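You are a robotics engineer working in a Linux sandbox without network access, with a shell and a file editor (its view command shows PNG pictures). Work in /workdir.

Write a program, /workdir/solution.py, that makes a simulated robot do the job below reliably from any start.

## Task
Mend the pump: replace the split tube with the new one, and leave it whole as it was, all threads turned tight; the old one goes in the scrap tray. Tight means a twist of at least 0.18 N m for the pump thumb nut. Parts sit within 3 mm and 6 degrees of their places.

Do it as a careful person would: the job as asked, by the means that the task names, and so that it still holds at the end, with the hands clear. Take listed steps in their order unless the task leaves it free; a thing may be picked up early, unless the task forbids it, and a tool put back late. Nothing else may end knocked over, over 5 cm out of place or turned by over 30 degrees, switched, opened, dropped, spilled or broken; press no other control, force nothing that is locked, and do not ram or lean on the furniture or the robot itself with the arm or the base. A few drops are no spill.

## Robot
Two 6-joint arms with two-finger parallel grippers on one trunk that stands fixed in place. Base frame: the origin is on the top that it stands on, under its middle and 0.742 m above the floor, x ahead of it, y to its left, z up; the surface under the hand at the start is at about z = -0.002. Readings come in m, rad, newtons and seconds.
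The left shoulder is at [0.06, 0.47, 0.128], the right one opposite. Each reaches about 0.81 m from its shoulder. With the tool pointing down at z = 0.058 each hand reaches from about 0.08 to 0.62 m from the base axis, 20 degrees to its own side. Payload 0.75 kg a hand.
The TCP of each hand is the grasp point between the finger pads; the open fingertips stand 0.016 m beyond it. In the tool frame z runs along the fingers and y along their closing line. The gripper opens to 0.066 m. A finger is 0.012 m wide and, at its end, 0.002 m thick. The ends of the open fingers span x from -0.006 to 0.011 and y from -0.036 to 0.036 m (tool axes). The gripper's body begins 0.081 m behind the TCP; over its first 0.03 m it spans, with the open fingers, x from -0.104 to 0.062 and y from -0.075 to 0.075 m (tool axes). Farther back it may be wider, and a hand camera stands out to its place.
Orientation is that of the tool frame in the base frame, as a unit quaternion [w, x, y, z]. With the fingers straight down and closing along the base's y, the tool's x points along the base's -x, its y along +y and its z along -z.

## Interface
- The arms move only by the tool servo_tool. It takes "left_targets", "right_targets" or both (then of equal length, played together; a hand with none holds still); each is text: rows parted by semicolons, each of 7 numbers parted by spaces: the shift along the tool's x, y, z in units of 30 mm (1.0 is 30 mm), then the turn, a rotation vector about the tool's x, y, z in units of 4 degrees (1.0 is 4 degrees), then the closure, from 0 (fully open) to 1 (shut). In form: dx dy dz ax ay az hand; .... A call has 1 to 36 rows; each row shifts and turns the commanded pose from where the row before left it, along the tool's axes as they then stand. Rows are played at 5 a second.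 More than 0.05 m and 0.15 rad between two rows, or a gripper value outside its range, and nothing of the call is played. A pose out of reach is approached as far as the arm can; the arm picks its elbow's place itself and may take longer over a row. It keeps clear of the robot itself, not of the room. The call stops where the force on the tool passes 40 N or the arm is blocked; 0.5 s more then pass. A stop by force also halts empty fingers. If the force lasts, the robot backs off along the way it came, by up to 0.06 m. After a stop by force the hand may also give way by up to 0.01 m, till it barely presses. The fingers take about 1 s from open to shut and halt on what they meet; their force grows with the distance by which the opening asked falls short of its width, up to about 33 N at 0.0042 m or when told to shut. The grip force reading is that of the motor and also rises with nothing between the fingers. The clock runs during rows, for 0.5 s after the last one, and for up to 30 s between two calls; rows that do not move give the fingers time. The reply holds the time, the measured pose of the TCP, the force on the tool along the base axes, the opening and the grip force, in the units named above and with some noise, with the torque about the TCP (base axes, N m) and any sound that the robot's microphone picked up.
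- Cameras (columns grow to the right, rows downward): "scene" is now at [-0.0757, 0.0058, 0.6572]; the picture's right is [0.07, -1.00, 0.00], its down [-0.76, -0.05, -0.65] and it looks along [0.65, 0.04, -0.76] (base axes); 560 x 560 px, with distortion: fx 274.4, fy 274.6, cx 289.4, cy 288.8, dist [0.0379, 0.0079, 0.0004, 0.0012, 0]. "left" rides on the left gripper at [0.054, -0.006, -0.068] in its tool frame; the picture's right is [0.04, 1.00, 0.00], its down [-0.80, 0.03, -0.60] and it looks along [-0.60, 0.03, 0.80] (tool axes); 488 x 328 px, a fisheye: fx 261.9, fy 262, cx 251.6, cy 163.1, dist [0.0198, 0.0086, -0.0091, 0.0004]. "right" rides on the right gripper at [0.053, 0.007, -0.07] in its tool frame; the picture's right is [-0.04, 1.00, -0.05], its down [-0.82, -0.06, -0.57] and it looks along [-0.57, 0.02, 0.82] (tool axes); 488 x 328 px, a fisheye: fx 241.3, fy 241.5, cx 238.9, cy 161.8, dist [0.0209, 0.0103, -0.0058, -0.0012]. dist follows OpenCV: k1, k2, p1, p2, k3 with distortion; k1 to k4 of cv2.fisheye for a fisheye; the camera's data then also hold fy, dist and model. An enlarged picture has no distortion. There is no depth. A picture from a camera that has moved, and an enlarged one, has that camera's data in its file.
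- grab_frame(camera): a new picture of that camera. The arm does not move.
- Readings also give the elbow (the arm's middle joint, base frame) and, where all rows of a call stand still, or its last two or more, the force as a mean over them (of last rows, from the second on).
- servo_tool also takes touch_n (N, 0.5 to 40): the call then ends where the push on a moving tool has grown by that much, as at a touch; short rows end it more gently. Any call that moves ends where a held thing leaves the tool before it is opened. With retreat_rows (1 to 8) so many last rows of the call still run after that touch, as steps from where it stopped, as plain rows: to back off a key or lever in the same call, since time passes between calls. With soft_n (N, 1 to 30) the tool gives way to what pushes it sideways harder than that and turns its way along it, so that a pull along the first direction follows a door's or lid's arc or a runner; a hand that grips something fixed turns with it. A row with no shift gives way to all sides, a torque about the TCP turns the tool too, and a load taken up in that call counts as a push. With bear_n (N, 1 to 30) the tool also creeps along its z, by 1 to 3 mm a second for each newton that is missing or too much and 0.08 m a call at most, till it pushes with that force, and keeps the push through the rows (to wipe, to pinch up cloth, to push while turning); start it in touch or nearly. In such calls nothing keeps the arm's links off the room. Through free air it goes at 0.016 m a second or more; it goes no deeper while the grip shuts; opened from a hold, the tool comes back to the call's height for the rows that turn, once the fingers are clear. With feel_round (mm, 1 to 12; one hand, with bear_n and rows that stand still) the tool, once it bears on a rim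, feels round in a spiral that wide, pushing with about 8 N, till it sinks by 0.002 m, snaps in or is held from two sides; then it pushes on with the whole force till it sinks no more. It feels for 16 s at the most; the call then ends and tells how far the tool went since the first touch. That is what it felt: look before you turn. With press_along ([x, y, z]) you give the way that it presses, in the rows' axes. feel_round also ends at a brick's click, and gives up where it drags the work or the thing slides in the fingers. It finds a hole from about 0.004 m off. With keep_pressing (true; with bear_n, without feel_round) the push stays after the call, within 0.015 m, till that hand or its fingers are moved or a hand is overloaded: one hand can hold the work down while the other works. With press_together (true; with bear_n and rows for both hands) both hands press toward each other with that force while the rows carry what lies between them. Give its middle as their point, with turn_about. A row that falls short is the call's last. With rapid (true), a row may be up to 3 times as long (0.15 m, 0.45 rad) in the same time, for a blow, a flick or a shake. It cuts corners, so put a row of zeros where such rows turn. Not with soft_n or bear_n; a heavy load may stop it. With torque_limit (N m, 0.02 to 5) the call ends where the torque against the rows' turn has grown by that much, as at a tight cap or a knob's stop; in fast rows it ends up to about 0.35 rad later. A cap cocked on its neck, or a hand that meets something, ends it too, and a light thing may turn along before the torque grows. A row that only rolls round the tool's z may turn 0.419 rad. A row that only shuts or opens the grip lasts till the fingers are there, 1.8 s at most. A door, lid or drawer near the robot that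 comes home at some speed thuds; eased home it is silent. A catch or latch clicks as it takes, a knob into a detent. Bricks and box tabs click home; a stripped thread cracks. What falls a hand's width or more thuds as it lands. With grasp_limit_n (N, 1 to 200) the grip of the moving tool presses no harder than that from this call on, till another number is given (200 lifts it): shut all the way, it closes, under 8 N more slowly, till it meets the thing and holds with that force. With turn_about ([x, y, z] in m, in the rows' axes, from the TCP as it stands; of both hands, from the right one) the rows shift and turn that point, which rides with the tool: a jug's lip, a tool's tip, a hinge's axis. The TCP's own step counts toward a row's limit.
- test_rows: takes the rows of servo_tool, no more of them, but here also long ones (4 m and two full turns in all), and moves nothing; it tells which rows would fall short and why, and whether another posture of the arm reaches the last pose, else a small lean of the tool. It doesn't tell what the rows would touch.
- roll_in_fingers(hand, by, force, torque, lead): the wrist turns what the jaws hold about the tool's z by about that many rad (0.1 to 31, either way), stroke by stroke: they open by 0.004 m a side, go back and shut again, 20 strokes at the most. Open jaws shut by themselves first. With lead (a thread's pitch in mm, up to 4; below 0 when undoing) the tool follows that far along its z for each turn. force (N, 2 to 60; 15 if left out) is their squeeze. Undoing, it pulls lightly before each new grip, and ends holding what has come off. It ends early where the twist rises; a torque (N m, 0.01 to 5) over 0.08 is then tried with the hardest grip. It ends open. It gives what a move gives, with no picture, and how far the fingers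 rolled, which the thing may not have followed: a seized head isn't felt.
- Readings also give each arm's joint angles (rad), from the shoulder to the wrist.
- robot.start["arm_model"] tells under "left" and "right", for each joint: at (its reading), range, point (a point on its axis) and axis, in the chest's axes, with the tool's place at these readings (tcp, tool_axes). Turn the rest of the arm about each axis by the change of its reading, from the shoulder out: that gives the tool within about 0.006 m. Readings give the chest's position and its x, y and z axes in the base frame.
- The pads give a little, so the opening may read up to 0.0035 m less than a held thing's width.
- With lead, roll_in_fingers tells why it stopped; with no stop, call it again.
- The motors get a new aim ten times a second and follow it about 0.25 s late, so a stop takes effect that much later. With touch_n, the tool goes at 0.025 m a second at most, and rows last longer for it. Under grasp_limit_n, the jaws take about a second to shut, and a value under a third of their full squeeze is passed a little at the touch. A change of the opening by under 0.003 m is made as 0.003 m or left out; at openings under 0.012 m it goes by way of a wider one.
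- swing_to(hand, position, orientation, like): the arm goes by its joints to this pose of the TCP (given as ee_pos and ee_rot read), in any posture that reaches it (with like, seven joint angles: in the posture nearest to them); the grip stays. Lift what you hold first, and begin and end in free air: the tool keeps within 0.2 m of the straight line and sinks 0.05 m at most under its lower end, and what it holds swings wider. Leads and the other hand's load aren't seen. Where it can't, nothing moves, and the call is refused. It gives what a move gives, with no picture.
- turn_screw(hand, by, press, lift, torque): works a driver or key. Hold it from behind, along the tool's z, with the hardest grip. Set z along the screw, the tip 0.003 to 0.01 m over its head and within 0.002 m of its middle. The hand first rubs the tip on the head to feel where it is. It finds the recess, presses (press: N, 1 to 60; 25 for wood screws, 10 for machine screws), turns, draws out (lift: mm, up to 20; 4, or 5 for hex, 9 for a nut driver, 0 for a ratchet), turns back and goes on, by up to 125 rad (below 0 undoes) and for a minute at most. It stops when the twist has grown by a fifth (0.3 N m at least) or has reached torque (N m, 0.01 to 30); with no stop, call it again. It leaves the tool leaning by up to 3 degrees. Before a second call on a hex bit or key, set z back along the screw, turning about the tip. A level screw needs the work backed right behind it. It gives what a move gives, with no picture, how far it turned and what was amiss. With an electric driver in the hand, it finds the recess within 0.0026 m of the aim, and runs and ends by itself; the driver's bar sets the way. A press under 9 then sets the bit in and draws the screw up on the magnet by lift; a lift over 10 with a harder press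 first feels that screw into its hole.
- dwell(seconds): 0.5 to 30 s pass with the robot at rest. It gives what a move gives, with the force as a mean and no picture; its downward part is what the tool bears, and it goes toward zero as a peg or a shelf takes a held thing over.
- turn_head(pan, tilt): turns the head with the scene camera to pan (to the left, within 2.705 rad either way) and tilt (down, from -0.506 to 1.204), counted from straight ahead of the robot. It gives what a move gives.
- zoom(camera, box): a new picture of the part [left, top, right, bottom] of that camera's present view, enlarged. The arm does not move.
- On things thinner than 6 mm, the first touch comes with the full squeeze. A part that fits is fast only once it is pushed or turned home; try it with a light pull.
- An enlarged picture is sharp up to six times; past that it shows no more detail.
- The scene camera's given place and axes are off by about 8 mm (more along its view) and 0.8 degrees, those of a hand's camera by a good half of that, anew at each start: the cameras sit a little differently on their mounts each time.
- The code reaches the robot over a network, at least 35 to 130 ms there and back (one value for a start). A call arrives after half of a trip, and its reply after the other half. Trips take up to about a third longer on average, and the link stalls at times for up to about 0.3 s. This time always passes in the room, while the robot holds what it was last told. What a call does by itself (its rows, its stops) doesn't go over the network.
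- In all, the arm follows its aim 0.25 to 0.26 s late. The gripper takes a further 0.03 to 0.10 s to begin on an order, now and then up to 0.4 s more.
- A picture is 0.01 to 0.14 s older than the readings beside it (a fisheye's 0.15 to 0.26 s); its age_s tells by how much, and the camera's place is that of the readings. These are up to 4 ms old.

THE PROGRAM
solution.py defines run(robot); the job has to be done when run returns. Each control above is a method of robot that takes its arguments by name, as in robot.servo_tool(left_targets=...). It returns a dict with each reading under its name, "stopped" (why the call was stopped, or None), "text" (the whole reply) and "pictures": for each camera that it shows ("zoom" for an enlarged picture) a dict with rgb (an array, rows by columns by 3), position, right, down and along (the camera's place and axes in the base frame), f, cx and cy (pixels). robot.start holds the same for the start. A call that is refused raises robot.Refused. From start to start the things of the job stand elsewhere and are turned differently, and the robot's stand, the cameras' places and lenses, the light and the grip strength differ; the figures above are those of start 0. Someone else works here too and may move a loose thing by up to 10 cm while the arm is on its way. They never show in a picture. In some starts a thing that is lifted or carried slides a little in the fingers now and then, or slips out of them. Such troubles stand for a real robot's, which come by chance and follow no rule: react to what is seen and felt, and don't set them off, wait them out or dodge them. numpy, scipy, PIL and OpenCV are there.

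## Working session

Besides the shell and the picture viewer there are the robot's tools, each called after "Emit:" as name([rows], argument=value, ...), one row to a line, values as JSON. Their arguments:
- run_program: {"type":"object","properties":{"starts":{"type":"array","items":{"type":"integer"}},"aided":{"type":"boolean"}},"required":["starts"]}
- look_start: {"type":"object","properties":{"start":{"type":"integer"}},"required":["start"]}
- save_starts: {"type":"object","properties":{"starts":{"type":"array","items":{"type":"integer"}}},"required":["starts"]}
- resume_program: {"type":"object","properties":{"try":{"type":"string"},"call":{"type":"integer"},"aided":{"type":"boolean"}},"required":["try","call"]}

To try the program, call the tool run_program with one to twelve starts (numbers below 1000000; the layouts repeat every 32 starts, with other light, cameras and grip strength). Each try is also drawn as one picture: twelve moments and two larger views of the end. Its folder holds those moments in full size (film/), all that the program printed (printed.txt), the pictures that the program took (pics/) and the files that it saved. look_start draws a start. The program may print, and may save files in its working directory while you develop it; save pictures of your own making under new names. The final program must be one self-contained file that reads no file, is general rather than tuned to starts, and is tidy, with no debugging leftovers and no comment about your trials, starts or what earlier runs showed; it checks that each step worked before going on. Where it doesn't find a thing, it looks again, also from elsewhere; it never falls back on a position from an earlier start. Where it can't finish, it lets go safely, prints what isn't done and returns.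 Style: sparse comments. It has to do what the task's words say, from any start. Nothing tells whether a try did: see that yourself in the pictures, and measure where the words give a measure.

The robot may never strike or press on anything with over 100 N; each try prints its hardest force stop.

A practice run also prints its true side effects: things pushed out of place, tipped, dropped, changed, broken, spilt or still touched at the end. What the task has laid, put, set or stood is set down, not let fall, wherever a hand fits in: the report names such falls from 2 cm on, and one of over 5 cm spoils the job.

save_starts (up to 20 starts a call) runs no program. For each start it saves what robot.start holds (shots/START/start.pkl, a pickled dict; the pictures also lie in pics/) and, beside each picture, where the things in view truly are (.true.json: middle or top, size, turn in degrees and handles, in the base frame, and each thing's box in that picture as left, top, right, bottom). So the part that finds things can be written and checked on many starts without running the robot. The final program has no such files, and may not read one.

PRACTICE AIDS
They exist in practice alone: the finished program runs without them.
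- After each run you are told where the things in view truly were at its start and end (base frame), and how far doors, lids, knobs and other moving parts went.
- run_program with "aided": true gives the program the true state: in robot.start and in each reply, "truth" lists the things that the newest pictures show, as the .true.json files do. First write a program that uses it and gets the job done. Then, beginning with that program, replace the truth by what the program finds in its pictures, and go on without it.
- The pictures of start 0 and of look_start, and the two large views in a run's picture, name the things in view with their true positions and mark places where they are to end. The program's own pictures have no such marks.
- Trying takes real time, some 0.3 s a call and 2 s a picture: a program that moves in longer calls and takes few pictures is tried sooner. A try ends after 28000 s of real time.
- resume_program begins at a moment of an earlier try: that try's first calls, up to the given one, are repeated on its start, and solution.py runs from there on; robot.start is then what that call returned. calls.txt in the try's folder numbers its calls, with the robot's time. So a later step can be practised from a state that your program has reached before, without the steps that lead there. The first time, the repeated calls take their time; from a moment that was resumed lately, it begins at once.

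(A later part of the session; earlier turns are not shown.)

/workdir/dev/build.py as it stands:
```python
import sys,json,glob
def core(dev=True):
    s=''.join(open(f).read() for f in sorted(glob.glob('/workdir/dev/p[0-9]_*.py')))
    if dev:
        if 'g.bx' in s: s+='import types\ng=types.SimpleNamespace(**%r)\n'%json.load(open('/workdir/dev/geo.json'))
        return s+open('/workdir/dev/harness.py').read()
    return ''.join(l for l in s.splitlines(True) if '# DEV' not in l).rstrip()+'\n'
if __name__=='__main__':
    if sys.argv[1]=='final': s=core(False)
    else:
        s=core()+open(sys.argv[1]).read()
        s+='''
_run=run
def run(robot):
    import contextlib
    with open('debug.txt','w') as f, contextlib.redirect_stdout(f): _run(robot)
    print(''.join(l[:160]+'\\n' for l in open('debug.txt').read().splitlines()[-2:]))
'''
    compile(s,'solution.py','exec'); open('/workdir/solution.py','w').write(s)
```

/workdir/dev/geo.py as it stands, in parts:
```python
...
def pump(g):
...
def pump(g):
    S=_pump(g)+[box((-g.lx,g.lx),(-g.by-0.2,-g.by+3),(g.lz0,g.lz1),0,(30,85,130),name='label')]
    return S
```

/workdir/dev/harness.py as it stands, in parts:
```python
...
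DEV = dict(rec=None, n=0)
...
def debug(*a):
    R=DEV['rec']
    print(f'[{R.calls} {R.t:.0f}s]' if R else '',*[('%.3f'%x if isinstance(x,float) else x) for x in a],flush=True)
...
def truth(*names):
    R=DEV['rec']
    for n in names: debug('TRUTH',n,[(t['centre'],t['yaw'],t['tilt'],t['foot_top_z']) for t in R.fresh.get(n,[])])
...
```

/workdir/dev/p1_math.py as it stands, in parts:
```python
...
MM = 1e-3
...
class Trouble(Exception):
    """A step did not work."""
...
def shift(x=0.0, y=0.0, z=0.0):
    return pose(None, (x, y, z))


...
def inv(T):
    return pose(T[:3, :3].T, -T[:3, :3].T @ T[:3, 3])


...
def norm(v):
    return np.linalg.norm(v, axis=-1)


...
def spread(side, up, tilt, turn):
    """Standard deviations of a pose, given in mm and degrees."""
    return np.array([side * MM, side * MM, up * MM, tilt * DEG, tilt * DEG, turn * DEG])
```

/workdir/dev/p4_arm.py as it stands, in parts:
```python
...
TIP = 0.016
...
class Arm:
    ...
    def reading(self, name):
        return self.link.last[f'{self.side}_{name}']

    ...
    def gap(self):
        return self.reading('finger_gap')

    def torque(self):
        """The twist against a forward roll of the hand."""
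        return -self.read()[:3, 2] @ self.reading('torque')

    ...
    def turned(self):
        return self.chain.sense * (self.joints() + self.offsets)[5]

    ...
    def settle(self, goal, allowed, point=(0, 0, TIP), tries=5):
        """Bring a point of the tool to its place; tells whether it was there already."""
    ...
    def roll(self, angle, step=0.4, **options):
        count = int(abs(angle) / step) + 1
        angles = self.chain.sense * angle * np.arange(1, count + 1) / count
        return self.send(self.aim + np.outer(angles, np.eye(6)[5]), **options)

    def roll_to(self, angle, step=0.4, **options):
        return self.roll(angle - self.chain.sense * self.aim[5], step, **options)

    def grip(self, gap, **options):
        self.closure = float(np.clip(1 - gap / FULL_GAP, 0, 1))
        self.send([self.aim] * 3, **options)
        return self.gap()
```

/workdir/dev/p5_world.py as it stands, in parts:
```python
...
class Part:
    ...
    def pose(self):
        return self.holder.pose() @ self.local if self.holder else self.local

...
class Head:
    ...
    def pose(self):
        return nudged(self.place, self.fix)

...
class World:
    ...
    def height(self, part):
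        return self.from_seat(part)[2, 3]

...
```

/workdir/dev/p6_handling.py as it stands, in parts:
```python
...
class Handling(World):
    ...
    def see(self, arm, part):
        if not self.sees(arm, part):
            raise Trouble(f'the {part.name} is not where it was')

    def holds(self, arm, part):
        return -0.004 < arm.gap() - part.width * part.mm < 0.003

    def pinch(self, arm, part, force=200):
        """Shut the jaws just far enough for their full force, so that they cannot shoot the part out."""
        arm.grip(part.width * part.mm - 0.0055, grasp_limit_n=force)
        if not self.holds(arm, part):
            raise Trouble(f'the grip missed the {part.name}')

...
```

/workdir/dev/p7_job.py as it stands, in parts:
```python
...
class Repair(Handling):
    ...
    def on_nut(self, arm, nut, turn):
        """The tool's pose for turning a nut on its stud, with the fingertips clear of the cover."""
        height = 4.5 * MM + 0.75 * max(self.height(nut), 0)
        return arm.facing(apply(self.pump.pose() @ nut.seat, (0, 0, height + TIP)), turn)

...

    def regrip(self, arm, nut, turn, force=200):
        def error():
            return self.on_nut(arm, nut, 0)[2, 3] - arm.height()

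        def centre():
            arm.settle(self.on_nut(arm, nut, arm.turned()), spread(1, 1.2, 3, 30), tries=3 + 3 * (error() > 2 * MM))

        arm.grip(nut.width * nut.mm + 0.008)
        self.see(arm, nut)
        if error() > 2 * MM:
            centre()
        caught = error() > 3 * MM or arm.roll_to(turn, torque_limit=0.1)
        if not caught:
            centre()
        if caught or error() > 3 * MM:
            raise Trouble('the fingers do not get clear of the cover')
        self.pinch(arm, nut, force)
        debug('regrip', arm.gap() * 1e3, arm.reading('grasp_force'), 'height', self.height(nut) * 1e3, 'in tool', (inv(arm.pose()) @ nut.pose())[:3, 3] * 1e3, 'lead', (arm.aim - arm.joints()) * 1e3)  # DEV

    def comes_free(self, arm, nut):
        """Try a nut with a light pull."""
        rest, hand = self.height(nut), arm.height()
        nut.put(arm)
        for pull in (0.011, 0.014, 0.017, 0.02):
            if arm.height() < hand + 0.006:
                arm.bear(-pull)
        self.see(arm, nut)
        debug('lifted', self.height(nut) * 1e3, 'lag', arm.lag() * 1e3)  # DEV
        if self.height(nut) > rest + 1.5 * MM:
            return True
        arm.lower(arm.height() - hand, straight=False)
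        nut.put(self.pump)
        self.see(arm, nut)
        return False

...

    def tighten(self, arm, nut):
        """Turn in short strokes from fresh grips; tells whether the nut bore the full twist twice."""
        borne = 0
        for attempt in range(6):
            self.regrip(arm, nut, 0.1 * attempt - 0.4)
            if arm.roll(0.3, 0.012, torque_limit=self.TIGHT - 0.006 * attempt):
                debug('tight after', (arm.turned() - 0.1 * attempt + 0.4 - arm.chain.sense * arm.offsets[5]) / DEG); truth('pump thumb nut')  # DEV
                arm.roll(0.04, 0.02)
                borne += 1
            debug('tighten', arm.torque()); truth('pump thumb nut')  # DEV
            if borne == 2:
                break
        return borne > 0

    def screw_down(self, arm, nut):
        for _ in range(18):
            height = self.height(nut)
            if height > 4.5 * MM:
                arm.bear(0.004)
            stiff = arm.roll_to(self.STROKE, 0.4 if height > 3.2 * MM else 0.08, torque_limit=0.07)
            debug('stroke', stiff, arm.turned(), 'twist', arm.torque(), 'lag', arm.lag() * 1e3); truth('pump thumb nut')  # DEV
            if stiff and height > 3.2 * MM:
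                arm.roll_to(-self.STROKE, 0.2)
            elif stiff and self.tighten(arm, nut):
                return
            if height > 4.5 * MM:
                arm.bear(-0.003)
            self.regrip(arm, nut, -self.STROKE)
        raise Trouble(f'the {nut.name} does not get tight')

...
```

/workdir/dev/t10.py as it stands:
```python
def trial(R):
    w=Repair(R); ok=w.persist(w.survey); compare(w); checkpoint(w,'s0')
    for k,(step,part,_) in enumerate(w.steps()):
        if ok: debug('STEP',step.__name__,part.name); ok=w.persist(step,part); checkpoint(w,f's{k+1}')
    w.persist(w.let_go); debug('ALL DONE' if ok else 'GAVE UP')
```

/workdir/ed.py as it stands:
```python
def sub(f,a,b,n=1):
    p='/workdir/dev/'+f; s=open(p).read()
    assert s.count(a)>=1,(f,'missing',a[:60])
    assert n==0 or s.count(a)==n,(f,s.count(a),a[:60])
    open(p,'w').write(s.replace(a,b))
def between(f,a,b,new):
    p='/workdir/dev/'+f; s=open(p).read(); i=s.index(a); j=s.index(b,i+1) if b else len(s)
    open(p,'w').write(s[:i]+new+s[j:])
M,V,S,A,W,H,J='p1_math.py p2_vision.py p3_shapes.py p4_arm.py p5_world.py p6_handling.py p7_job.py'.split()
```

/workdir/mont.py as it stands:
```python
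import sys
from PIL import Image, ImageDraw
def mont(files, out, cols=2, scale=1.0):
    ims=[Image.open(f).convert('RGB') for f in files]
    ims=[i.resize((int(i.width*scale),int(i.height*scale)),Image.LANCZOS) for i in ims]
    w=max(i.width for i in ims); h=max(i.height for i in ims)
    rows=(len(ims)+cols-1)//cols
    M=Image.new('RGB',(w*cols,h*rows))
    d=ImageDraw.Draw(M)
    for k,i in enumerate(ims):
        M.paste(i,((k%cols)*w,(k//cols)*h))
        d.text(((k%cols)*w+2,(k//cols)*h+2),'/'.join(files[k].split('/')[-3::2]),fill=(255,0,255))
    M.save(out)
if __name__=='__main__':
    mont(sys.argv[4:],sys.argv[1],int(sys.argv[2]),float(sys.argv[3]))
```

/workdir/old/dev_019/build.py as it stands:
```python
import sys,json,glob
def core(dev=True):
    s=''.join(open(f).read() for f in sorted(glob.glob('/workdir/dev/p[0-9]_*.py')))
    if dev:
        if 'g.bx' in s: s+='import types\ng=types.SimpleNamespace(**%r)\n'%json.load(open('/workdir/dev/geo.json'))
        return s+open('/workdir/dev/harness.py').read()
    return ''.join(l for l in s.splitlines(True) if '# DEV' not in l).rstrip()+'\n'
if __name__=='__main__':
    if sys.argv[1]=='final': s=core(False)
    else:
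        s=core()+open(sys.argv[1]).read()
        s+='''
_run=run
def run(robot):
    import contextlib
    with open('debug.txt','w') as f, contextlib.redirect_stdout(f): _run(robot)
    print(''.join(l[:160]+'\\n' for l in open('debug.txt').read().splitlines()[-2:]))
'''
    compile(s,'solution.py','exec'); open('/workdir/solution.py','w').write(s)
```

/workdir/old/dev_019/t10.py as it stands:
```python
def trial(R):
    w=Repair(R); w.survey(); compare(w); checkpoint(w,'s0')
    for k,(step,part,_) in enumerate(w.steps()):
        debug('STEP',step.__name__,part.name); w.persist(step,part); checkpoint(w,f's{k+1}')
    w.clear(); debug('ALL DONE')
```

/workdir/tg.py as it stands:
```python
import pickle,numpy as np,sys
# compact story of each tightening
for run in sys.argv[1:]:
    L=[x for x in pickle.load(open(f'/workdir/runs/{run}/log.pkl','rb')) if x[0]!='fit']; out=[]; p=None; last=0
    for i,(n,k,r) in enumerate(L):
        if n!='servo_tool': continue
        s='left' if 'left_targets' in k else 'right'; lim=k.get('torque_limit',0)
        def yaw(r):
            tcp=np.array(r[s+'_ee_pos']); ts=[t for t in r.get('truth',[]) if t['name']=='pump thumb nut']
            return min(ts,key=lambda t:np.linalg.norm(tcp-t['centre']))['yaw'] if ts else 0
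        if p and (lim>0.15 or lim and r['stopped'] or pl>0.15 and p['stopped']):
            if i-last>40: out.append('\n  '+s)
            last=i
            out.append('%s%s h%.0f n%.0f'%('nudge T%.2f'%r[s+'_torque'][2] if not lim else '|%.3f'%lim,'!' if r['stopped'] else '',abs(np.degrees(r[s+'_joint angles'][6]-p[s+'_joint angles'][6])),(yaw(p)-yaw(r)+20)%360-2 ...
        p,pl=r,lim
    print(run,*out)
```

```bash
cd /workdir && cat > /tmp/e.py <<'P'
from ed import *
between(H,"    def pinch(","        if not self.holds(arm, part):\n            raise Trouble(f'the grip",'''    def pinch(self, arm, part, force=None):
        """Grip hard, or with a set force and jaws that stop short, so that they cannot shoot the part out."""
        arm.grip(part.width * part.mm - 0.006 if force else 0, grasp_limit_n=force or 200)
''')
between(J,"    def regrip(","    def comes_free",'''    def regrip(self, arm, nut, turn, force=None):
        """Take hold anew with the wrist at that turn; a hard grip goes deeper, and to the middle of the pads."""
        def goal():
            return self.on_nut(arm, nut, arm.turned()) @ (shift() if force else shift(-MM, 0, MM))

        def too_low(by):
            return arm.height() < self.on_nut(arm, nut, 0)[2, 3] - by * MM

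        def centre():
            arm.settle(goal(), spread(1, 1.2, 3, 30), tries=6 if too_low(2) else 3)

        arm.grip(nut.width * nut.mm + 0.008)
        self.see(arm, nut)
        if too_low(2.2):
            centre()
        caught = too_low(3.2) or arm.roll_to(turn, torque_limit=0.1)
        if not caught:
            centre()
        if caught or too_low(3.2):
            raise Trouble('the fingers do not get clear of the cover')
        self.pinch(arm, nut, force)
        debug('regrip', arm.gap() * 1e3, arm.reading('grasp_force'), 'height', self.height(nut) * 1e3, 'in tool', (inv(arm.pose()) @ nut.pose())[:3, 3] * 1e3, 'tips', (arm.height() - TIP - (self.pump.pose() @ nut.seat)[2, 3]) * 1e3)  # DEV

''')
between(J,"    def tighten(","    def screw_down",'''    def tighten(self, arm, nut):
        """Turn in short strokes from fresh grips till the nut bears the full twist twice; tells whether it does."""
        borne = 0
        for attempt in range(6):
            self.regrip(arm, nut, arm.rolled() if attempt else -0.5)
            if arm.roll(0.28, 0.012, torque_limit=self.TIGHT - 0.009 * attempt):
                arm.roll(0.04, 0.02)
                borne += 1
            debug('tighten', arm.torque()); truth('pump thumb nut')  # DEV
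            if borne == 2:
                return True
        return False

''')
sub(J,"            self.regrip(arm, nut, -self.STROKE)\n","            self.regrip(arm, nut, -self.STROKE, 28)\n")
sub(A,'''    def roll_to(self, angle, step=0.4, **options):
        return self.roll(angle - self.chain.sense * self.aim[5], step, **options)''','''    def rolled(self):
        return self.chain.sense * self.aim[5]

    def roll_to(self, angle, step=0.4, **options):
        return angle != self.rolled() and self.roll(angle - self.rolled(), step, **options)''')
P
PYTHONPATH=. python3 /tmp/e.py; python3 dev/build.py dev/t10.py; rm -rf runs/00[2-9]*/pics runs/01[0-8]*/pics
```

```text
(no output)
```

Emit:
run_program(starts=[34,37,38,39,41,42,43,44,46,47], aided=true)

```text
start 34: the program ran to its end; ended at 1122 s after 616 calls; force stops 0; side effects: none; picture: runs/024_start34/film.png
truly, at the start (base frame, m): pump rotor middle [0.235, -0.031, 0.07], turned -81.0 degrees; new tube middle [0.227, 0.175, 0.024], turned 52.0 degrees; pump cover middle [0.23, -0.031, 0.09], turned -81.0 degrees; pump thumb nut middle [0.223, 0.022, 0.092], turned -81.0 degrees; pump thumb nut middle [0.239, -0.084, 0.093], turned 107.0 degrees; split tube middle [0.214, -0.034, 0.077], turned -81.0 degrees; scrap tray top [0.288, -0.286, 0.013], turned 108.0 degrees; detergent pump middle [0.231, -0.031, 0.055], turned -81.0 degrees; scrap tray middle [0.288, -0.286, 0.021], turned 108.0 degrees; detergent pump board middle [0.25, -0.028, 0.009], turned -81.0 degrees; detergent pump leaflet middle [0.507, 0.002, 0.13], turned -84.0 degrees
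truly, at the end (base frame, m): pump rotor middle [0.237, -0.029, 0.07], turned -82.0 degrees; new tube middle [0.215, -0.033, 0.077], turned -82.0 degrees; pump cover middle [0.232, -0.029, 0.09], turned -82.0 degrees; pump thumb nut middle [0.225, 0.023, 0.092], turned 105.0 degrees; pump thumb nut middle [0.24, -0.083, 0.092], turned 114.0 degrees; split tube middle [0.295, -0.281, 0.028], turned -162.0 degrees; scrap tray top [0.29, -0.285, 0.013], turned 108.0 degrees; scrap tray middle [0.29, -0.285, 0.021], turned 108.0 degrees; detergent pump middle [0.232, -0.03, 0.055], turned -82.0 degrees; detergent pump board middle [0.251, -0.027, 0.009], turned -81.0 degrees; detergent pump leaflet middle [0.507, 0.002, 0.13], turned -84.0 degrees
[616 1122s] ALL DONE
[616 1122s] real time 1641 cpu 40

start 37: the program ran to its end; ended at 1225 s after 686 calls; force stops 0; side effects: none; picture: runs/024_start37/film.png
truly, at the start (base frame, m): pump rotor middle [0.329, -0.031, 0.064], turned -81.0 degrees; new tube middle [0.28, 0.175, 0.019], turned 22.0 degrees; pump cover middle [0.325, -0.032, 0.084], turned -81.0 degrees; pump thumb nut middle [0.316, 0.02, 0.086], turned 43.0 degrees; pump thumb nut middle [0.334, -0.083, 0.087], turned 62.0 degrees; split tube middle [0.308, -0.034, 0.071], turned -81.0 degrees; scrap tray top [0.378, -0.26, 0.008], turned -163.0 degrees; scrap tray middle [0.378, -0.26, 0.017], turned -163.0 degrees; detergent pump middle [0.325, -0.031, 0.049], turned -81.0 degrees; detergent pump board middle [0.343, -0.028, 0.004], turned -81.0 degrees; detergent pump leaflet middle [0.59, 0.075, 0.126], turned -80.0 degrees
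truly, at the end (base frame, m): pump rotor middle [0.33, -0.031, 0.064], turned -81.0 degrees; new tube middle [0.309, -0.035, 0.071], turned -81.0 degrees; pump cover middle [0.326, -0.031, 0.084], turned -81.0 degrees; pump thumb nut middle [0.317, 0.02, 0.086], turned -88.0 degrees; pump thumb nut middle [0.333, -0.083, 0.086], turned -122.0 degrees; split tube middle [0.381, -0.258, 0.023], turned -163.0 degrees; scrap tray top [0.379, -0.261, 0.008], turned -163.0 degrees; scrap tray middle [0.379, -0.261, 0.017], turned -163.0 degrees; detergent pump middle [0.325, -0.032, 0.049], turned -81.0 degrees; detergent pump board middle [0.344, -0.029, 0.004], turned -81.0 degrees; detergent pump leaflet middle [0.59, 0.075, 0.126], turned -80.0 degrees
[686 1225s] ALL DONE
[686 1225s] real time 1753 cpu 45

start 38: the program ran to its end; ended at 1136 s after 633 calls; force stops 0; side effects: none; picture: runs/024_start38/film.png
truly, at the start (base frame, m): pump rotor middle [0.222, -0.003, 0.07], turned -85.0 degrees; new tube middle [0.201, 0.223, 0.025], turned -61.0 degrees; pump cover middle [0.217, -0.003, 0.09], turned -85.0 degrees; pump thumb nut middle [0.213, 0.049, 0.092], turned -85.0 degrees; pump thumb nut middle [0.222, -0.056, 0.092], turned -85.0 degrees; split tube middle [0.201, -0.005, 0.077], turned -85.0 degrees; scrap tray top [0.248, -0.248, 0.013], turned 95.0 degrees; detergent pump leaflet middle [0.512, -0.057, 0.131], turned -86.0 degrees; detergent pump middle [0.218, -0.003, 0.055], turned -85.0 degrees; scrap tray middle [0.248, -0.248, 0.022], turned 95.0 degrees; detergent pump board middle [0.237, -0.002, 0.009], turned -85.0 degrees
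truly, at the end (base frame, m): pump rotor middle [0.221, -0.001, 0.07], turned -86.0 degrees; new tube middle [0.199, -0.003, 0.077], turned -85.0 degrees; pump cover middle [0.216, -0.001, 0.09], turned -86.0 degrees; pump thumb nut middle [0.212, 0.051, 0.092], turned 130.0 degrees; pump thumb nut middle [0.22, -0.054, 0.092], turned 67.0 degrees; split tube middle [0.25, -0.24, 0.029], turned -85.0 degrees; scrap tray top [0.247, -0.246, 0.013], turned 95.0 degrees; scrap tray middle [0.247, -0.246, 0.022], turned 95.0 degrees; detergent pump middle [0.216, -0.001, 0.055], turned -86.0 degrees; detergent pump leaflet middle [0.512, -0.057, 0.131], turned -86.0 degrees; detergent pump board middle [0.235, 0.0, 0.009], turned -85.0 degrees
[633 1136s] ALL DONE
[633 1136s] real time 1637 cpu 44

start 39: the program ran to its end; ended at 1106 s after 635 calls; force stops 0; side effects: none; picture: runs/024_start39/film.png
truly, at the start (base frame, m): pump rotor middle [0.288, 0.008, 0.067], turned -80.0 degrees; new tube middle [0.345, 0.236, 0.02], turned -12.0 degrees; pump cover middle [0.283, 0.007, 0.088], turned -80.0 degrees; pump thumb nut middle [0.274, 0.061, 0.091], turned -74.0 degrees; pump thumb nut middle [0.293, -0.048, 0.09], turned -80.0 degrees; split tube middle [0.266, 0.004, 0.074], turned -80.0 degrees; scrap tray top [0.362, -0.226, 0.008], turned 86.0 degrees; detergent pump middle [0.283, 0.007, 0.051], turned -80.0 degrees; scrap tray middle [0.362, -0.226, 0.016], turned 86.0 degrees; detergent pump board middle [0.303, 0.01, 0.004], turned -80.0 degrees; detergent pump leaflet middle [0.576, 0.051, 0.124], turned -80.0 degrees
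truly, at the end (base frame, m): pump rotor middle [0.288, 0.008, 0.067], turned -80.0 degrees; new tube middle [0.266, 0.004, 0.074], turned -80.0 degrees; pump cover middle [0.284, 0.008, 0.088], turned -80.0 degrees; pump thumb nut middle [0.274, 0.062, 0.09], turned -146.0 degrees; pump thumb nut middle [0.294, -0.047, 0.09], turned 94.0 degrees; split tube middle [0.367, -0.223, 0.024], turned -95.0 degrees; scrap tray top [0.362, -0.226, 0.008], turned 86.0 degrees; scrap tray middle [0.362, -0.226, 0.016], turned 86.0 degrees; detergent pump middle [0.284, 0.008, 0.051], turned -80.0 degrees; detergent pump board middle [0.303, 0.011, 0.004], turned -80.0 degrees; detergent pump leaflet middle [0.576, 0.051, 0.124], turned -80.0 degrees
[635 1106s] ALL DONE
[635 1106s] real time 1597 cpu 44

start 41: the program ran to its end; ended at 941 s after 537 calls; force stops 0; side effects: none; picture: runs/024_start41/film.png
truly, at the start (base frame, m): pump rotor middle [0.321, -0.04, 0.073], turned -77.0 degrees; new tube middle [0.307, 0.19, 0.027], turned -76.0 degrees; pump cover middle [0.316, -0.041, 0.094], turned -77.0 degrees; pump thumb nut middle [0.305, 0.012, 0.096], turned -2.0 degrees; pump thumb nut middle [0.328, -0.094, 0.096], turned -77.0 degrees; split tube middle [0.3, -0.045, 0.08], turned -77.0 degrees; scrap tray top [0.374, -0.299, 0.015], turned 113.0 degrees; detergent pump middle [0.317, -0.041, 0.058], turned -77.0 degrees; detergent pump leaflet middle [0.563, 0.088, 0.132], turned -79.0 degrees; scrap tray middle [0.374, -0.299, 0.024], turned 113.0 degrees; detergent pump board middle [0.336, -0.037, 0.011], turned -77.0 degrees
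truly, at the end (base frame, m): pump rotor middle [0.321, -0.04, 0.073], turned -78.0 degrees; new tube middle [0.299, -0.045, 0.08], turned -78.0 degrees; pump cover middle [0.317, -0.04, 0.094], turned -78.0 degrees; pump thumb nut middle [0.306, 0.012, 0.096], turned 126.0 degrees; pump thumb nut middle [0.328, -0.094, 0.096], turned -8.0 degrees; split tube middle [0.378, -0.296, 0.031], turned -156.0 degrees; scrap tray top [0.374, -0.299, 0.015], turned 113.0 degrees; scrap tray middle [0.374, -0.299, 0.024], turned 113.0 degrees; detergent pump middle [0.317, -0.041, 0.058], turned -78.0 degrees; detergent pump board middle [0.336, -0.036, 0.011], turned -77.0 degrees; detergent pump leaflet middle [0.563, 0.088, 0.132], turned -79.0 degrees
[537 940s] ALL DONE
[537 940s] real time 1382 cpu 36

start 42: the program ran to its end; ended at 1077 s after 614 calls; force stops 0; side effects: none; picture: runs/024_start42/film.png
truly, at the start (base frame, m): pump rotor middle [0.296, -0.089, 0.066], turned -99.0 degrees; new tube middle [0.359, 0.061, 0.022], turned 164.0 degrees; pump cover middle [0.292, -0.088, 0.086], turned -99.0 degrees; pump thumb nut middle [0.301, -0.037, 0.088], turned -99.0 degrees; pump thumb nut middle [0.284, -0.14, 0.088], turned -99.0 degrees; split tube middle [0.276, -0.086, 0.073], turned -99.0 degrees; scrap tray top [0.268, -0.317, 0.011], turned 75.0 degrees; detergent pump middle [0.292, -0.088, 0.051], turned -99.0 degrees; scrap tray middle [0.268, -0.317, 0.019], turned 75.0 degrees; detergent pump board middle [0.31, -0.091, 0.007], turned -99.0 degrees; detergent pump leaflet middle [0.581, -0.057, 0.128], turned -100.0 degrees
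truly, at the end (base frame, m): pump rotor middle [0.297, -0.09, 0.066], turned -100.0 degrees; new tube middle [0.276, -0.086, 0.073], turned -100.0 degrees; pump cover middle [0.292, -0.089, 0.086], turned -99.0 degrees; pump thumb nut middle [0.301, -0.038, 0.088], turned -55.0 degrees; pump thumb nut middle [0.283, -0.14, 0.088], turned -145.0 degrees; split tube middle [0.276, -0.316, 0.026], turned -105.0 degrees; scrap tray top [0.268, -0.317, 0.011], turned 75.0 degrees; scrap tray middle [0.268, -0.317, 0.019], turned 75.0 degrees; detergent pump middle [0.292, -0.089, 0.051], turned -100.0 degrees; detergent pump board middle [0.311, -0.092, 0.007], turned -99.0 degrees; detergent pump leaflet middle [0.581, -0.057, 0.128], turned -100.0 degrees
[614 1077s] ALL DONE
[614 1077s] real time 1655 cpu 43

start 43: the program ran to its end; ended at 1059 s after 621 calls; force stops 0; side effects: none; picture: runs/024_start43/film.png
truly, at the start (base frame, m): pump rotor middle [0.253, -0.043, 0.064], turned -98.0 degrees; new tube middle [0.332, 0.179, 0.02], turned -39.0 degrees; pump cover middle [0.248, -0.042, 0.084], turned -98.0 degrees; pump thumb nut middle [0.255, 0.01, 0.086], turned -98.0 degrees; pump thumb nut middle [0.241, -0.094, 0.088], turned 152.0 degrees; split tube middle [0.232, -0.04, 0.071], turned -98.0 degrees; scrap tray top [0.207, -0.278, 0.009], turned 83.0 degrees; detergent pump middle [0.248, -0.042, 0.049], turned -98.0 degrees; scrap tray middle [0.207, -0.278, 0.017], turned 83.0 degrees; detergent pump leaflet middle [0.518, -0.144, 0.126], turned -94.0 degrees; detergent pump board middle [0.267, -0.045, 0.005], turned -98.0 degrees
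truly, at the end (base frame, m): pump rotor middle [0.253, -0.043, 0.064], turned -97.0 degrees; new tube middle [0.232, -0.04, 0.071], turned -98.0 degrees; pump cover middle [0.248, -0.042, 0.084], turned -99.0 degrees; pump thumb nut middle [0.255, 0.009, 0.086], turned -64.0 degrees; pump thumb nut middle [0.241, -0.094, 0.086], turned -157.0 degrees; split tube middle [0.212, -0.271, 0.024], turned -97.0 degrees; scrap tray top [0.207, -0.277, 0.009], turned 83.0 degrees; scrap tray middle [0.207, -0.277, 0.017], turned 83.0 degrees; detergent pump leaflet middle [0.518, -0.144, 0.126], turned -94.0 degrees; detergent pump middle [0.248, -0.043, 0.049], turned -98.0 degrees; detergent pump board middle [0.266, -0.045, 0.005], turned -98.0 degrees
[621 1059s] ALL DONE
[621 1059s] real time 1542 cpu 47

start 44: the program ran to its end; ended at 1023 s after 582 calls; force stops 0; side effects: none; picture: runs/024_start44/film.png
truly, at the start (base frame, m): pump rotor middle [0.304, -0.053, 0.069], turned -83.0 degrees; new tube middle [0.369, 0.184, 0.022], turned -13.0 degrees; pump cover middle [0.299, -0.054, 0.09], turned -83.0 degrees; pump thumb nut middle [0.293, 0.001, 0.093], turned 179.0 degrees; pump thumb nut middle [0.306, -0.108, 0.092], turned -83.0 degrees; split tube middle [0.282, -0.056, 0.076], turned -83.0 degrees; scrap tray top [0.346, -0.284, 0.01], turned 101.0 degrees; detergent pump middle [0.3, -0.054, 0.053], turned -83.0 degrees; detergent pump board middle [0.319, -0.051, 0.006], turned -83.0 degrees; scrap tray middle [0.346, -0.284, 0.019], turned 101.0 degrees; detergent pump leaflet middle [0.574, 0.055, 0.127], turned -82.0 degrees
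truly, at the end (base frame, m): pump rotor middle [0.304, -0.053, 0.069], turned -84.0 degrees; new tube middle [0.282, -0.055, 0.076], turned -84.0 degrees; pump cover middle [0.3, -0.052, 0.09], turned -84.0 degrees; pump thumb nut middle [0.294, 0.001, 0.092], turned 178.0 degrees; pump thumb nut middle [0.306, -0.108, 0.092], turned -4.0 degrees; split tube middle [0.351, -0.279, 0.026], turned -168.0 degrees; scrap tray top [0.346, -0.283, 0.01], turned 101.0 degrees; scrap tray middle [0.346, -0.283, 0.019], turned 101.0 degrees; detergent pump middle [0.3, -0.053, 0.053], turned -84.0 degrees; detergent pump board middle [0.319, -0.051, 0.006], turned -83.0 degrees; detergent pump leaflet middle [0.574, 0.055, 0.127], turned -82.0 degrees
[582 1023s] ALL DONE
[582 1023s] real time 1477 cpu 41

start 46: the program ran to its end; ended at 1169 s after 657 calls; force stops 0; side effects: none; picture: runs/024_start46/film.png
truly, at the start (base frame, m): pump rotor middle [0.313, -0.04, 0.065], turned -80.0 degrees; new tube middle [0.275, 0.179, 0.019], turned 157.0 degrees; pump cover middle [0.308, -0.041, 0.086], turned -80.0 degrees; pump thumb nut middle [0.299, 0.013, 0.089], turned 150.0 degrees; pump thumb nut middle [0.318, -0.094, 0.088], turned -80.0 degrees; split tube middle [0.291, -0.043, 0.072], turned -80.0 degrees; scrap tray top [0.37, -0.292, 0.007], turned 109.0 degrees; detergent pump middle [0.308, -0.04, 0.05], turned -80.0 degrees; scrap tray middle [0.37, -0.292, 0.016], turned 109.0 degrees; detergent pump board middle [0.327, -0.037, 0.003], turned -80.0 degrees; detergent pump leaflet middle [0.568, 0.018, 0.124], turned -79.0 degrees
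truly, at the end (base frame, m): pump rotor middle [0.316, -0.036, 0.065], turned -80.0 degrees; new tube middle [0.294, -0.04, 0.072], turned -81.0 degrees; pump cover middle [0.312, -0.036, 0.086], turned -80.0 degrees; pump thumb nut middle [0.302, 0.017, 0.088], turned 34.0 degrees; pump thumb nut middle [0.32, -0.09, 0.088], turned 110.0 degrees; split tube middle [0.375, -0.285, 0.023], turned -161.0 degrees; scrap tray top [0.373, -0.288, 0.007], turned 109.0 degrees; scrap tray middle [0.373, -0.288, 0.016], turned 109.0 degrees; detergent pump middle [0.311, -0.036, 0.05], turned -80.0 degrees; detergent pump board middle [0.33, -0.034, 0.003], turned -80.0 degrees
[657 1169s] ALL DONE
[657 1169s] real time 1747 cpu 45

start 47: the program ran to its end; ended at 1063 s after 619 calls; force stops 0; side effects: none; picture: runs/024_start47/film.png
truly, at the start (base frame, m): pump rotor middle [0.212, -0.032, 0.072], turned -78.0 degrees; new tube middle [0.234, 0.188, 0.026], turned -140.0 degrees; pump cover middle [0.208, -0.033, 0.093], turned -78.0 degrees; pump thumb nut middle [0.197, 0.02, 0.095], turned 73.0 degrees; pump thumb nut middle [0.219, -0.085, 0.095], turned -78.0 degrees; split tube middle [0.191, -0.036, 0.079], turned -78.0 degrees; scrap tray top [0.281, -0.282, 0.015], turned 113.0 degrees; scrap tray middle [0.281, -0.282, 0.023], turned 113.0 degrees; detergent pump leaflet middle [0.491, -0.056, 0.132], turned -81.0 degrees; detergent pump middle [0.208, -0.033, 0.057], turned -78.0 degrees; detergent pump board middle [0.227, -0.029, 0.011], turned -78.0 degrees
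truly, at the end (base frame, m): pump rotor middle [0.212, -0.032, 0.072], turned -78.0 degrees; new tube middle [0.192, -0.037, 0.079], turned -79.0 degrees; pump cover middle [0.208, -0.032, 0.093], turned -78.0 degrees; pump thumb nut middle [0.197, 0.02, 0.095], turned 20.0 degrees; pump thumb nut middle [0.219, -0.086, 0.095], turned 95.0 degrees; split tube middle [0.285, -0.279, 0.03], turned -156.0 degrees; scrap tray top [0.282, -0.281, 0.015], turned 113.0 degrees; scrap tray middle [0.282, -0.281, 0.023], turned 113.0 degrees; detergent pump middle [0.208, -0.033, 0.057], turned -78.0 degrees; detergent pump board middle [0.227, -0.029, 0.011], turned -78.0 degrees; detergent pump leaflet middle [0.491, -0.056, 0.132], turned -81.0 degrees
[619 1063s] ALL DONE
[619 1063s] real time 1603 cpu 42
```

```bash
cd /workdir && cp -r dev old/dev_024; R=$(cd runs; ls -d 024*); python3 tg.py $R | sed 's/nudge //g; s/|0.070! h[0-9]* n[0-9]*//; s/|0\./|./g; s/ h1 n0//g; s/T0/T/g' | tr -s ' ' | tr -d '\n' | sed 's/024_/\n/g'; echo; grep Setback runs/024*/debug.txt | cut -c6-150; python3 mv.py $R | grep -v '\[\]'; for r in $R; do echo $r $(awk '/STEP/{if(s)printf "%d/%d ",a,i; s=($0~/put_/); a=0;i=0} /aligned/{a++} /inserted/{i++} END{printf "%d/%d",a,i}' runs/$r/debug.txt) mintips $(grep -o 'tips [0-9.-]*' runs/$r/debug.txt | cut -d' ' -f2 | sort -n | head -1); done
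```

```text
start34  left |.225! h3 n3 T.45 h1 n1 |.216 h15 n3 |.207 h15 n6 |.198 h16 n1 |.189! T.42  right |.225 h16 n16 |.216! h1 n2 T.39 |.207! h1 n1 T.45 h1 n1
start37  left |.225! h1 n1 T.41 h1 n1 |.216! T.40 h1 n1  right -2 |.225! h12 n6 T.42 h1 n1 |.216! T.39 h1 n1
start38  left |.070! h2 n-2 |.225! h4 n4 T.37 h1 n1 |.216! h0 n0 T.44 h1 n1  right |.225! h15 n5 T.48 h1 n1 |.216! T.45 h1 n1
start39  left |.225! h7 n6 T.42 |.216! h1 n1 T.46 h1 n1  right |.225! h5 n1 T.42 |.216! T.44 h1 n1
start41  left |.225! h10 n10 T.42 h0 n0 |.216! h1 n1 T.50 h1 n1  right |.225! h15 n14 T.39 h1 n1 |.216! h1 n1 T.49
start42  right |.225! h3 n3 T.47 h1 n1 |.216! h3 n2 T.49 h1 n1  right |.225! h2 n1 T.41 h1 n1 |.216! h6 n2 T.42
start43  left |.225! h14 n13 T.44 |.216! h1 n1 T.52  right |.225 h15 n15 |.216! h6 n4 T.41 |.207! T.35 h1 n1
start44  right |.225! h14 n11 T.39 |.216! h1 n1 T.40 h1 n1  right |.225 h15 n15 |.216! T.39 h1 n1 |.207! h1 n1 T.43
start46  left |.225 h15 n14 |.216! h1 n1 T.51 h1 n1 |.207! h0 n0 T.49 h1 n1  right  right |.225! h2 n1 T.40 h1 n1 |.216! h1 n1 T.38 h1 n1
start47  left |.225! h14 n14 T.42 h0 n1 |.216! h1 n1 T.44  right |.225! h5 n3 T.35 |.216! h6 n1 T.35 h1 n1
024_start37/debug.txt:Setback: the right nut is not where it was.
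024_start38/debug.txt:Setback: the cover is not where it was.
024_start38/debug.txt:Setback: the left arm stopped: stopped in row 35 (left hand): the held thing left the tool; the commanded pose is now the m
024_start39/debug.txt:Setback: the new tube is not where it was.
024_start43/debug.txt:Setback: the left nut is not where it was.
024_start43/debug.txt:Setback: the right nut is not where it was.
024_start46/debug.txt:Setback: the left arm stopped: stopped in row 9 (left hand): the held thing left the tool; the commanded pose is now the me
024_start37 ['539 pump thumb nut [-27, 76, 0] dyaw 4 tilt 0', '541 pump thumb nut [-2, 8, 0] dyaw 0 tilt 0']
024_start38 ['293 pump cover [-65, 30, 0] dyaw 1 tilt 0']
024_start39 ['256 new tube [-24, 46, 0] dyaw -3 tilt 0', '258 new tube [-5, 9, 0] dyaw -2 tilt 0']
024_start46 ['270 new tube [-38, -33, -27] dyaw -16 tilt 0']
024_start34 1/4 1/1 1/1 1/1 mintips 3.137
024_start37 2/7 1/1 1/2 1/1 mintips 3.618
024_start38 1/1 1/1 1/1 1/1 mintips 3.735
024_start39 1/5 1/1 1/2 1/2 mintips 3.050
024_start41 1/1 1/2 1/2 1/1 mintips 2.620
024_start42 2/10 1/1 1/2 1/1 mintips 3.497
024_start43 2/6 1/1 1/1 1/1 mintips 3.245
024_start44 1/3 1/1 1/1 1/1 mintips 3.379
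024_start46 1/1 1/1 1/1 1/2 mintips 2.271
024_start47 2/9 1/1 1/2 1/1 mintips 3.033
```

```bash
cd /workdir && cat > tg.py <<'P'
import pickle,numpy as np,sys
# each tightening: torque at grip > hand/nut degrees, ! for a stop, torque at the end
for run in sys.argv[1:]:
    L=[x for x in pickle.load(open(f'/workdir/runs/{run}/log.pkl','rb')) if x[0]!='fit']; out=[]; p=None; last=0; fr={'left':[],'right':[]}
    for i,(n,k,r) in enumerate(L):
        if n!='servo_tool': continue
        s='left' if 'left_targets' in k else 'right'; lim=k.get('torque_limit',0)
        def yaw(r):
            tcp=np.array(r[s+'_ee_pos']); ts=[t for t in r.get('truth',[]) if t['name']=='pump thumb nut']
            return min(ts,key=lambda t:np.linalg.norm(tcp-t['centre']))['yaw'] if ts else 0
        if lim==0.1 and not r['stopped']: fr[s].append(abs(r[s+'_torque'][2]))
        if p and (lim>0.15 or pl>0.15 and p['stopped']):
            if i-last>40: out.append('\n  '+s[0]+' %.0fN'%r[s+'_grasp_force'])
            last=i; T=lambda r:round(r[s+'_torque'][2]*100)
            if lim: out.append('| %d>%.0f/%.0f%s'%(T(p),abs(np.degrees(r[s+'_joint angles'][6]-p[s+'_joint angles'][6])),(yaw(p)-yaw(r)+20)%360-20,'!' if r['stopped'] else ' %d'%T(r)))
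            else: out.append(T(r))
        p,pl=r,lim
    print(run[4:],*['%s %.0f+-%.0f'%(s[0],np.mean(v)*100,np.std(v)*100) for s,v in fr.items() if v],*out)
P
python3 tg.py $(cd runs; ls -d 024*)
```

```text
start34 l 11+-2 r 8+-2 
  l 33N | 1>3/3! 45 | 15>15/3 45 | 18>15/6 40 | 8>16/1 39 | 6>1/0! 42 
  r 32N | 5>16/16 41 | 0>1/2! 39 | -1>1/1! 45
start37 l 9+-3 r 9+-2 
  l 32N | 0>1/1! 41 | -3>1/0! 40 
  r 33N | 2>12/6! 42 | -1>1/0! 39
start38 l 11+-2 r 9+-3 
  l 33N | -4>4/4! 37 | -7>0/0! 44 
  r 33N | 0>15/5! 48 | 6>1/0! 45
start39 l 6+-2 r 11+-2 
  l 33N | 5>7/6! 42 | 0>1/1! 46 
  r 33N | -3>5/1! 42 | -1>1/0! 44
start41 l 8+-2 r 9+-2 
  l 33N | 2>10/10! 42 | 3>1/1! 50 
  r 33N | -4>15/14! 39 | 3>1/1! 49
start42 r 10+-3 
  r 33N | 2>3/3! 47 | 0>3/2! 49 
  r 33N | 2>2/1! 41 | 2>6/2! 42
start43 l 10+-2 r 7+-2 
  l 32N | 4>14/13! 44 | 0>1/1! 52 
  r 33N | 7>15/15 44 | 6>6/4! 41 | 1>1/0! 35
start44 r 7+-2 
  r 33N | -5>14/11! 39 | 1>1/1! 40 
  r 33N | -4>15/15 35 | -6>1/0! 39 | -3>1/1! 43
start46 l 10+-2 r 10+-3 
  l 33N | 9>15/14 52 | 9>1/1! 51 | 2>0/0! 49 
  r 33N | -10>2/1! 40 | -2>1/1! 38
start47 l 9+-3 r 7+-3 
  l 33N | 3>14/14! 42 | -3>1/1! 44 
  r 33N | -3>5/3! 35 | 2>6/1! 35
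```

```bash
cd /workdir && W=150 ./d 024_start38 'regrip|stroke|STOP|Setb|seated|STEP' | grep -B4 -A8 "Setback: the left arm"; echo; W=190 ./d 024_start43 | grep -B4 Setback; echo;  W=170 ./d 024_start46 | grep -B7 -A12 "Setback" | grep -v "ERR\|CHECK"
```

```text
[436 711s] regrip 25.100 21.800 height 1.513 in tool [-0.8 0 22] tips 7.455
[438 731s] stroke False 2.867 twist 0.148 lag 4.487
[445 745s] regrip 25.400 20.100 height 0.618 in tool [-0.5 0.1 21.3] tips 5.809
[447 767s] STOPPED servo_tool stopped in row 35 (left hand): the held thing left the tool; the commanded pose is now the measured one
Setback: the left arm stopped: stopped in row 35 (left hand): the held thing left the tool; the commanded pose is now the measured one.
[463 795s] STOPPED servo_tool stopped in row 2 (left hand): the torque grew by the amount asked; the commanded pose is now the measured one
[463 795s] stroke True 0.044 twist -0.388 lag 0.000
[470 804s] regrip 25.400 32.700 height -0.160 in tool [1.8 -0.3 21.3] tips 5.113
[471 807s] STOPPED servo_tool stopped in row 8 (left hand): the torque grew by the amount asked; the commanded pose is now the measured one
[478 817s] regrip 25.400 33.100 height -0.160 in tool [1.4 0.2 21.5] tips 5.297
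[479 818s] STOPPED servo_tool stopped in row 4 (left hand): the torque grew by the amount asked; the commanded pose is now the measured one
[485 824s] seated left nut [-0.1 0.2 -0.1 0.2 -0.2 -159.8]
[485 824s] STEP put_on_nut right nut

[390 576s] fit 175 left 0.33 cam [0 0 0 0 0 0] left nut 0.33 [-0.1 -0.5 -1.2 -0.2 0.7 0.5]
[390 576s] fit 176 left 0.34 cam [0 0 0 0 0 0] left nut 0.34 [-0.3 -0.3 -1.2 0.4 0.8 15]
[390 576s] fit 177 left 0.54 cam [0 1.3 0.6 -0.4 -0.1 0] pump 0.62 [0.4 0 0 0 0 0] left nut 0.33 [0 0 -0.3 -0.1 0.1 2]
[390 576s] fit 178 left 0.54 cam [0 1.3 0.6 -0.4 -0.1 0] pump 0.62 [0.4 0 0 0 0 0] left nut 0.30 [0.1 -0.1 -0.3 -0.1 0 1.8]
Setback: the left nut is not where it was.
--
[528 846s] fit 235 right 0.47 cam [-0.2 0.4 1.3 0 -0.2 0.2] pump 0.37 [0.1 0.1 0 0 0 -0.4] right nut 0.79 [-0.2 0.2 0 -0.2 -0.4 1.1]
[528 846s] fit 236 right 0.39 cam [0 0 1.9 0 0 0] pump 0.39 [0.5 0.3 0 0 0 0.5]
[528 846s] fit 237 right 0.47 cam [-0.2 0.4 1.2 0 -0.2 0.2] pump 0.37 [0.1 0.1 0 0 0 -0.4] right nut 0.80 [-0.2 0.1 0 -0.2 -0.4 0.8]
[528 846s] fit 238 right 0.47 cam [-0.2 0.4 1.3 0 -0.2 0.2] pump 0.37 [0.1 0.1 0 0 0 -0.4] right nut 0.79 [-0.2 0.2 0 -0.2 -0.4 1.1]
Setback: the right nut is not where it was.

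[263 442s] fit 126 left 0.92 cam [0 0 2.1 -0.5 0.1 0] new tube 0.92 [-0.5 0.1 0 -0.1 0 0]
[264 445s] settle [0 2 -3.4 0.9 0.7 -0.8] [-2.1 18.7 -3.9 -3.2 5.2 -14.7]
[265 447s] settle [0.8 0.3 -1.2 0.2 0.4 -0.3] [-3.7 19.2 -4.2 -2.4 2.2 -18.5]
[266 448s] took new tube 0.006 33.000 [0.8 0.5 -1.2 0.4 0.5 -0.2]
[269 450s] fit 127 left 0.81 cam [0 0 0 0 0 0] new tube 0.81 [-0.3 0.6 -0.3 -0.4 0.1 0.2]
[270 453s] STOPPED servo_tool stopped in row 9 (left hand): the held thing left the tool; the commanded pose is now the measured one
[270 453s] REPLY servo_tool {'stopped in row 9 (left hand)': 'the held thing left the tool; the commanded pose is now the measured one'}
Setback: the left arm stopped: stopped in row 9 (left hand): the held thing left the tool; the commanded pose is now the measured one.
[273 460s] fit 128 scene 0.78 cam [0 0 0.8 0 0 0] pump 0.78 [1.3 0.8 0 0 0 0.1]
[274 460s] fit 129 scene 0.73 cam [0.1 0.2 0.5 -0.4 -0.1 0.1] scrap tray 0.73 [1 -1.2 0 0 0 0.2]
[275 460s] fit 130 scene 0.92 cam [-0.2 -0.1 -0.4 0.2 0 -0.1] cover 0.92 [-0.7 1.4 0 0 0 0.2]
[276 460s] fit 131 scene 0.93 cam [-0.3 0 0.5 0 -0.1 0] left nut 0.93 [1.8 -1.4 0 0 0 -0.3]
[277 460s] fit 132 scene 0.90 cam [-0.2 0.1 0.4 0 -0.1 0] right nut 0.90 [-1.1 -1.2 0 0 0 0.4]
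[278 460s] search new tube [276.2 121.4 8.6] [(0.65, 136), (0.61, 146), (0.41, 156), (0.4, 126), (0.36, 96), (0.34, 106)]
[279 460s] fit 133 scene 0.84 cam [0 0 1.3 0 0 0] new tube 0.84 [-0.7 -1.7 0 0 0 5]
```

```bash
cd /workdir && python3 mont.py /tmp/m.png 2 0.7 runs/024_start43/fits/177.jpg runs/024_start43/fits/237.jpg; W=150 ./d 024_start43 | grep -B12 "fit 175 " | grep "fit\|took" | tail -5
```

```text
[380 564s] fit 171 left 0.52 cam [0 0.6 -0.1 -0.3 0 0] pump 0.57 [0.2 0 0 0 0 0] left nut 0.38 [0.1 -0.1 -0.2 0.1 0 0.3]
[380 564s] fit 172 left 0.52 cam [0 0.6 -0.1 -0.3 0 0] pump 0.57 [0.2 0 0 0 0 0] left nut 0.39 [0.1 -0.1 -0.2 0.1 0 0.3]
[390 576s] fit 173 left 0.54 cam [0 1.3 0.6 -0.4 -0.1 0] pump 0.62 [0.4 0 0 0 0 0] left nut 0.33 [0 0 -0.3 -0.1 0.1 2]
[390 576s] fit 174 left 0.54 cam [0 1.3 0.6 -0.4 -0.1 0] pump 0.62 [0.4 0 0 0 0 0] left nut 0.30 [0.1 -0.1 -0.3 -0.1 0 1.8]
[390 576s] fit 175 left 0.33 cam [0 0 0 0 0 0] left nut 0.33 [-0.1 -0.5 -1.2 -0.2 0.7 0.5]
```

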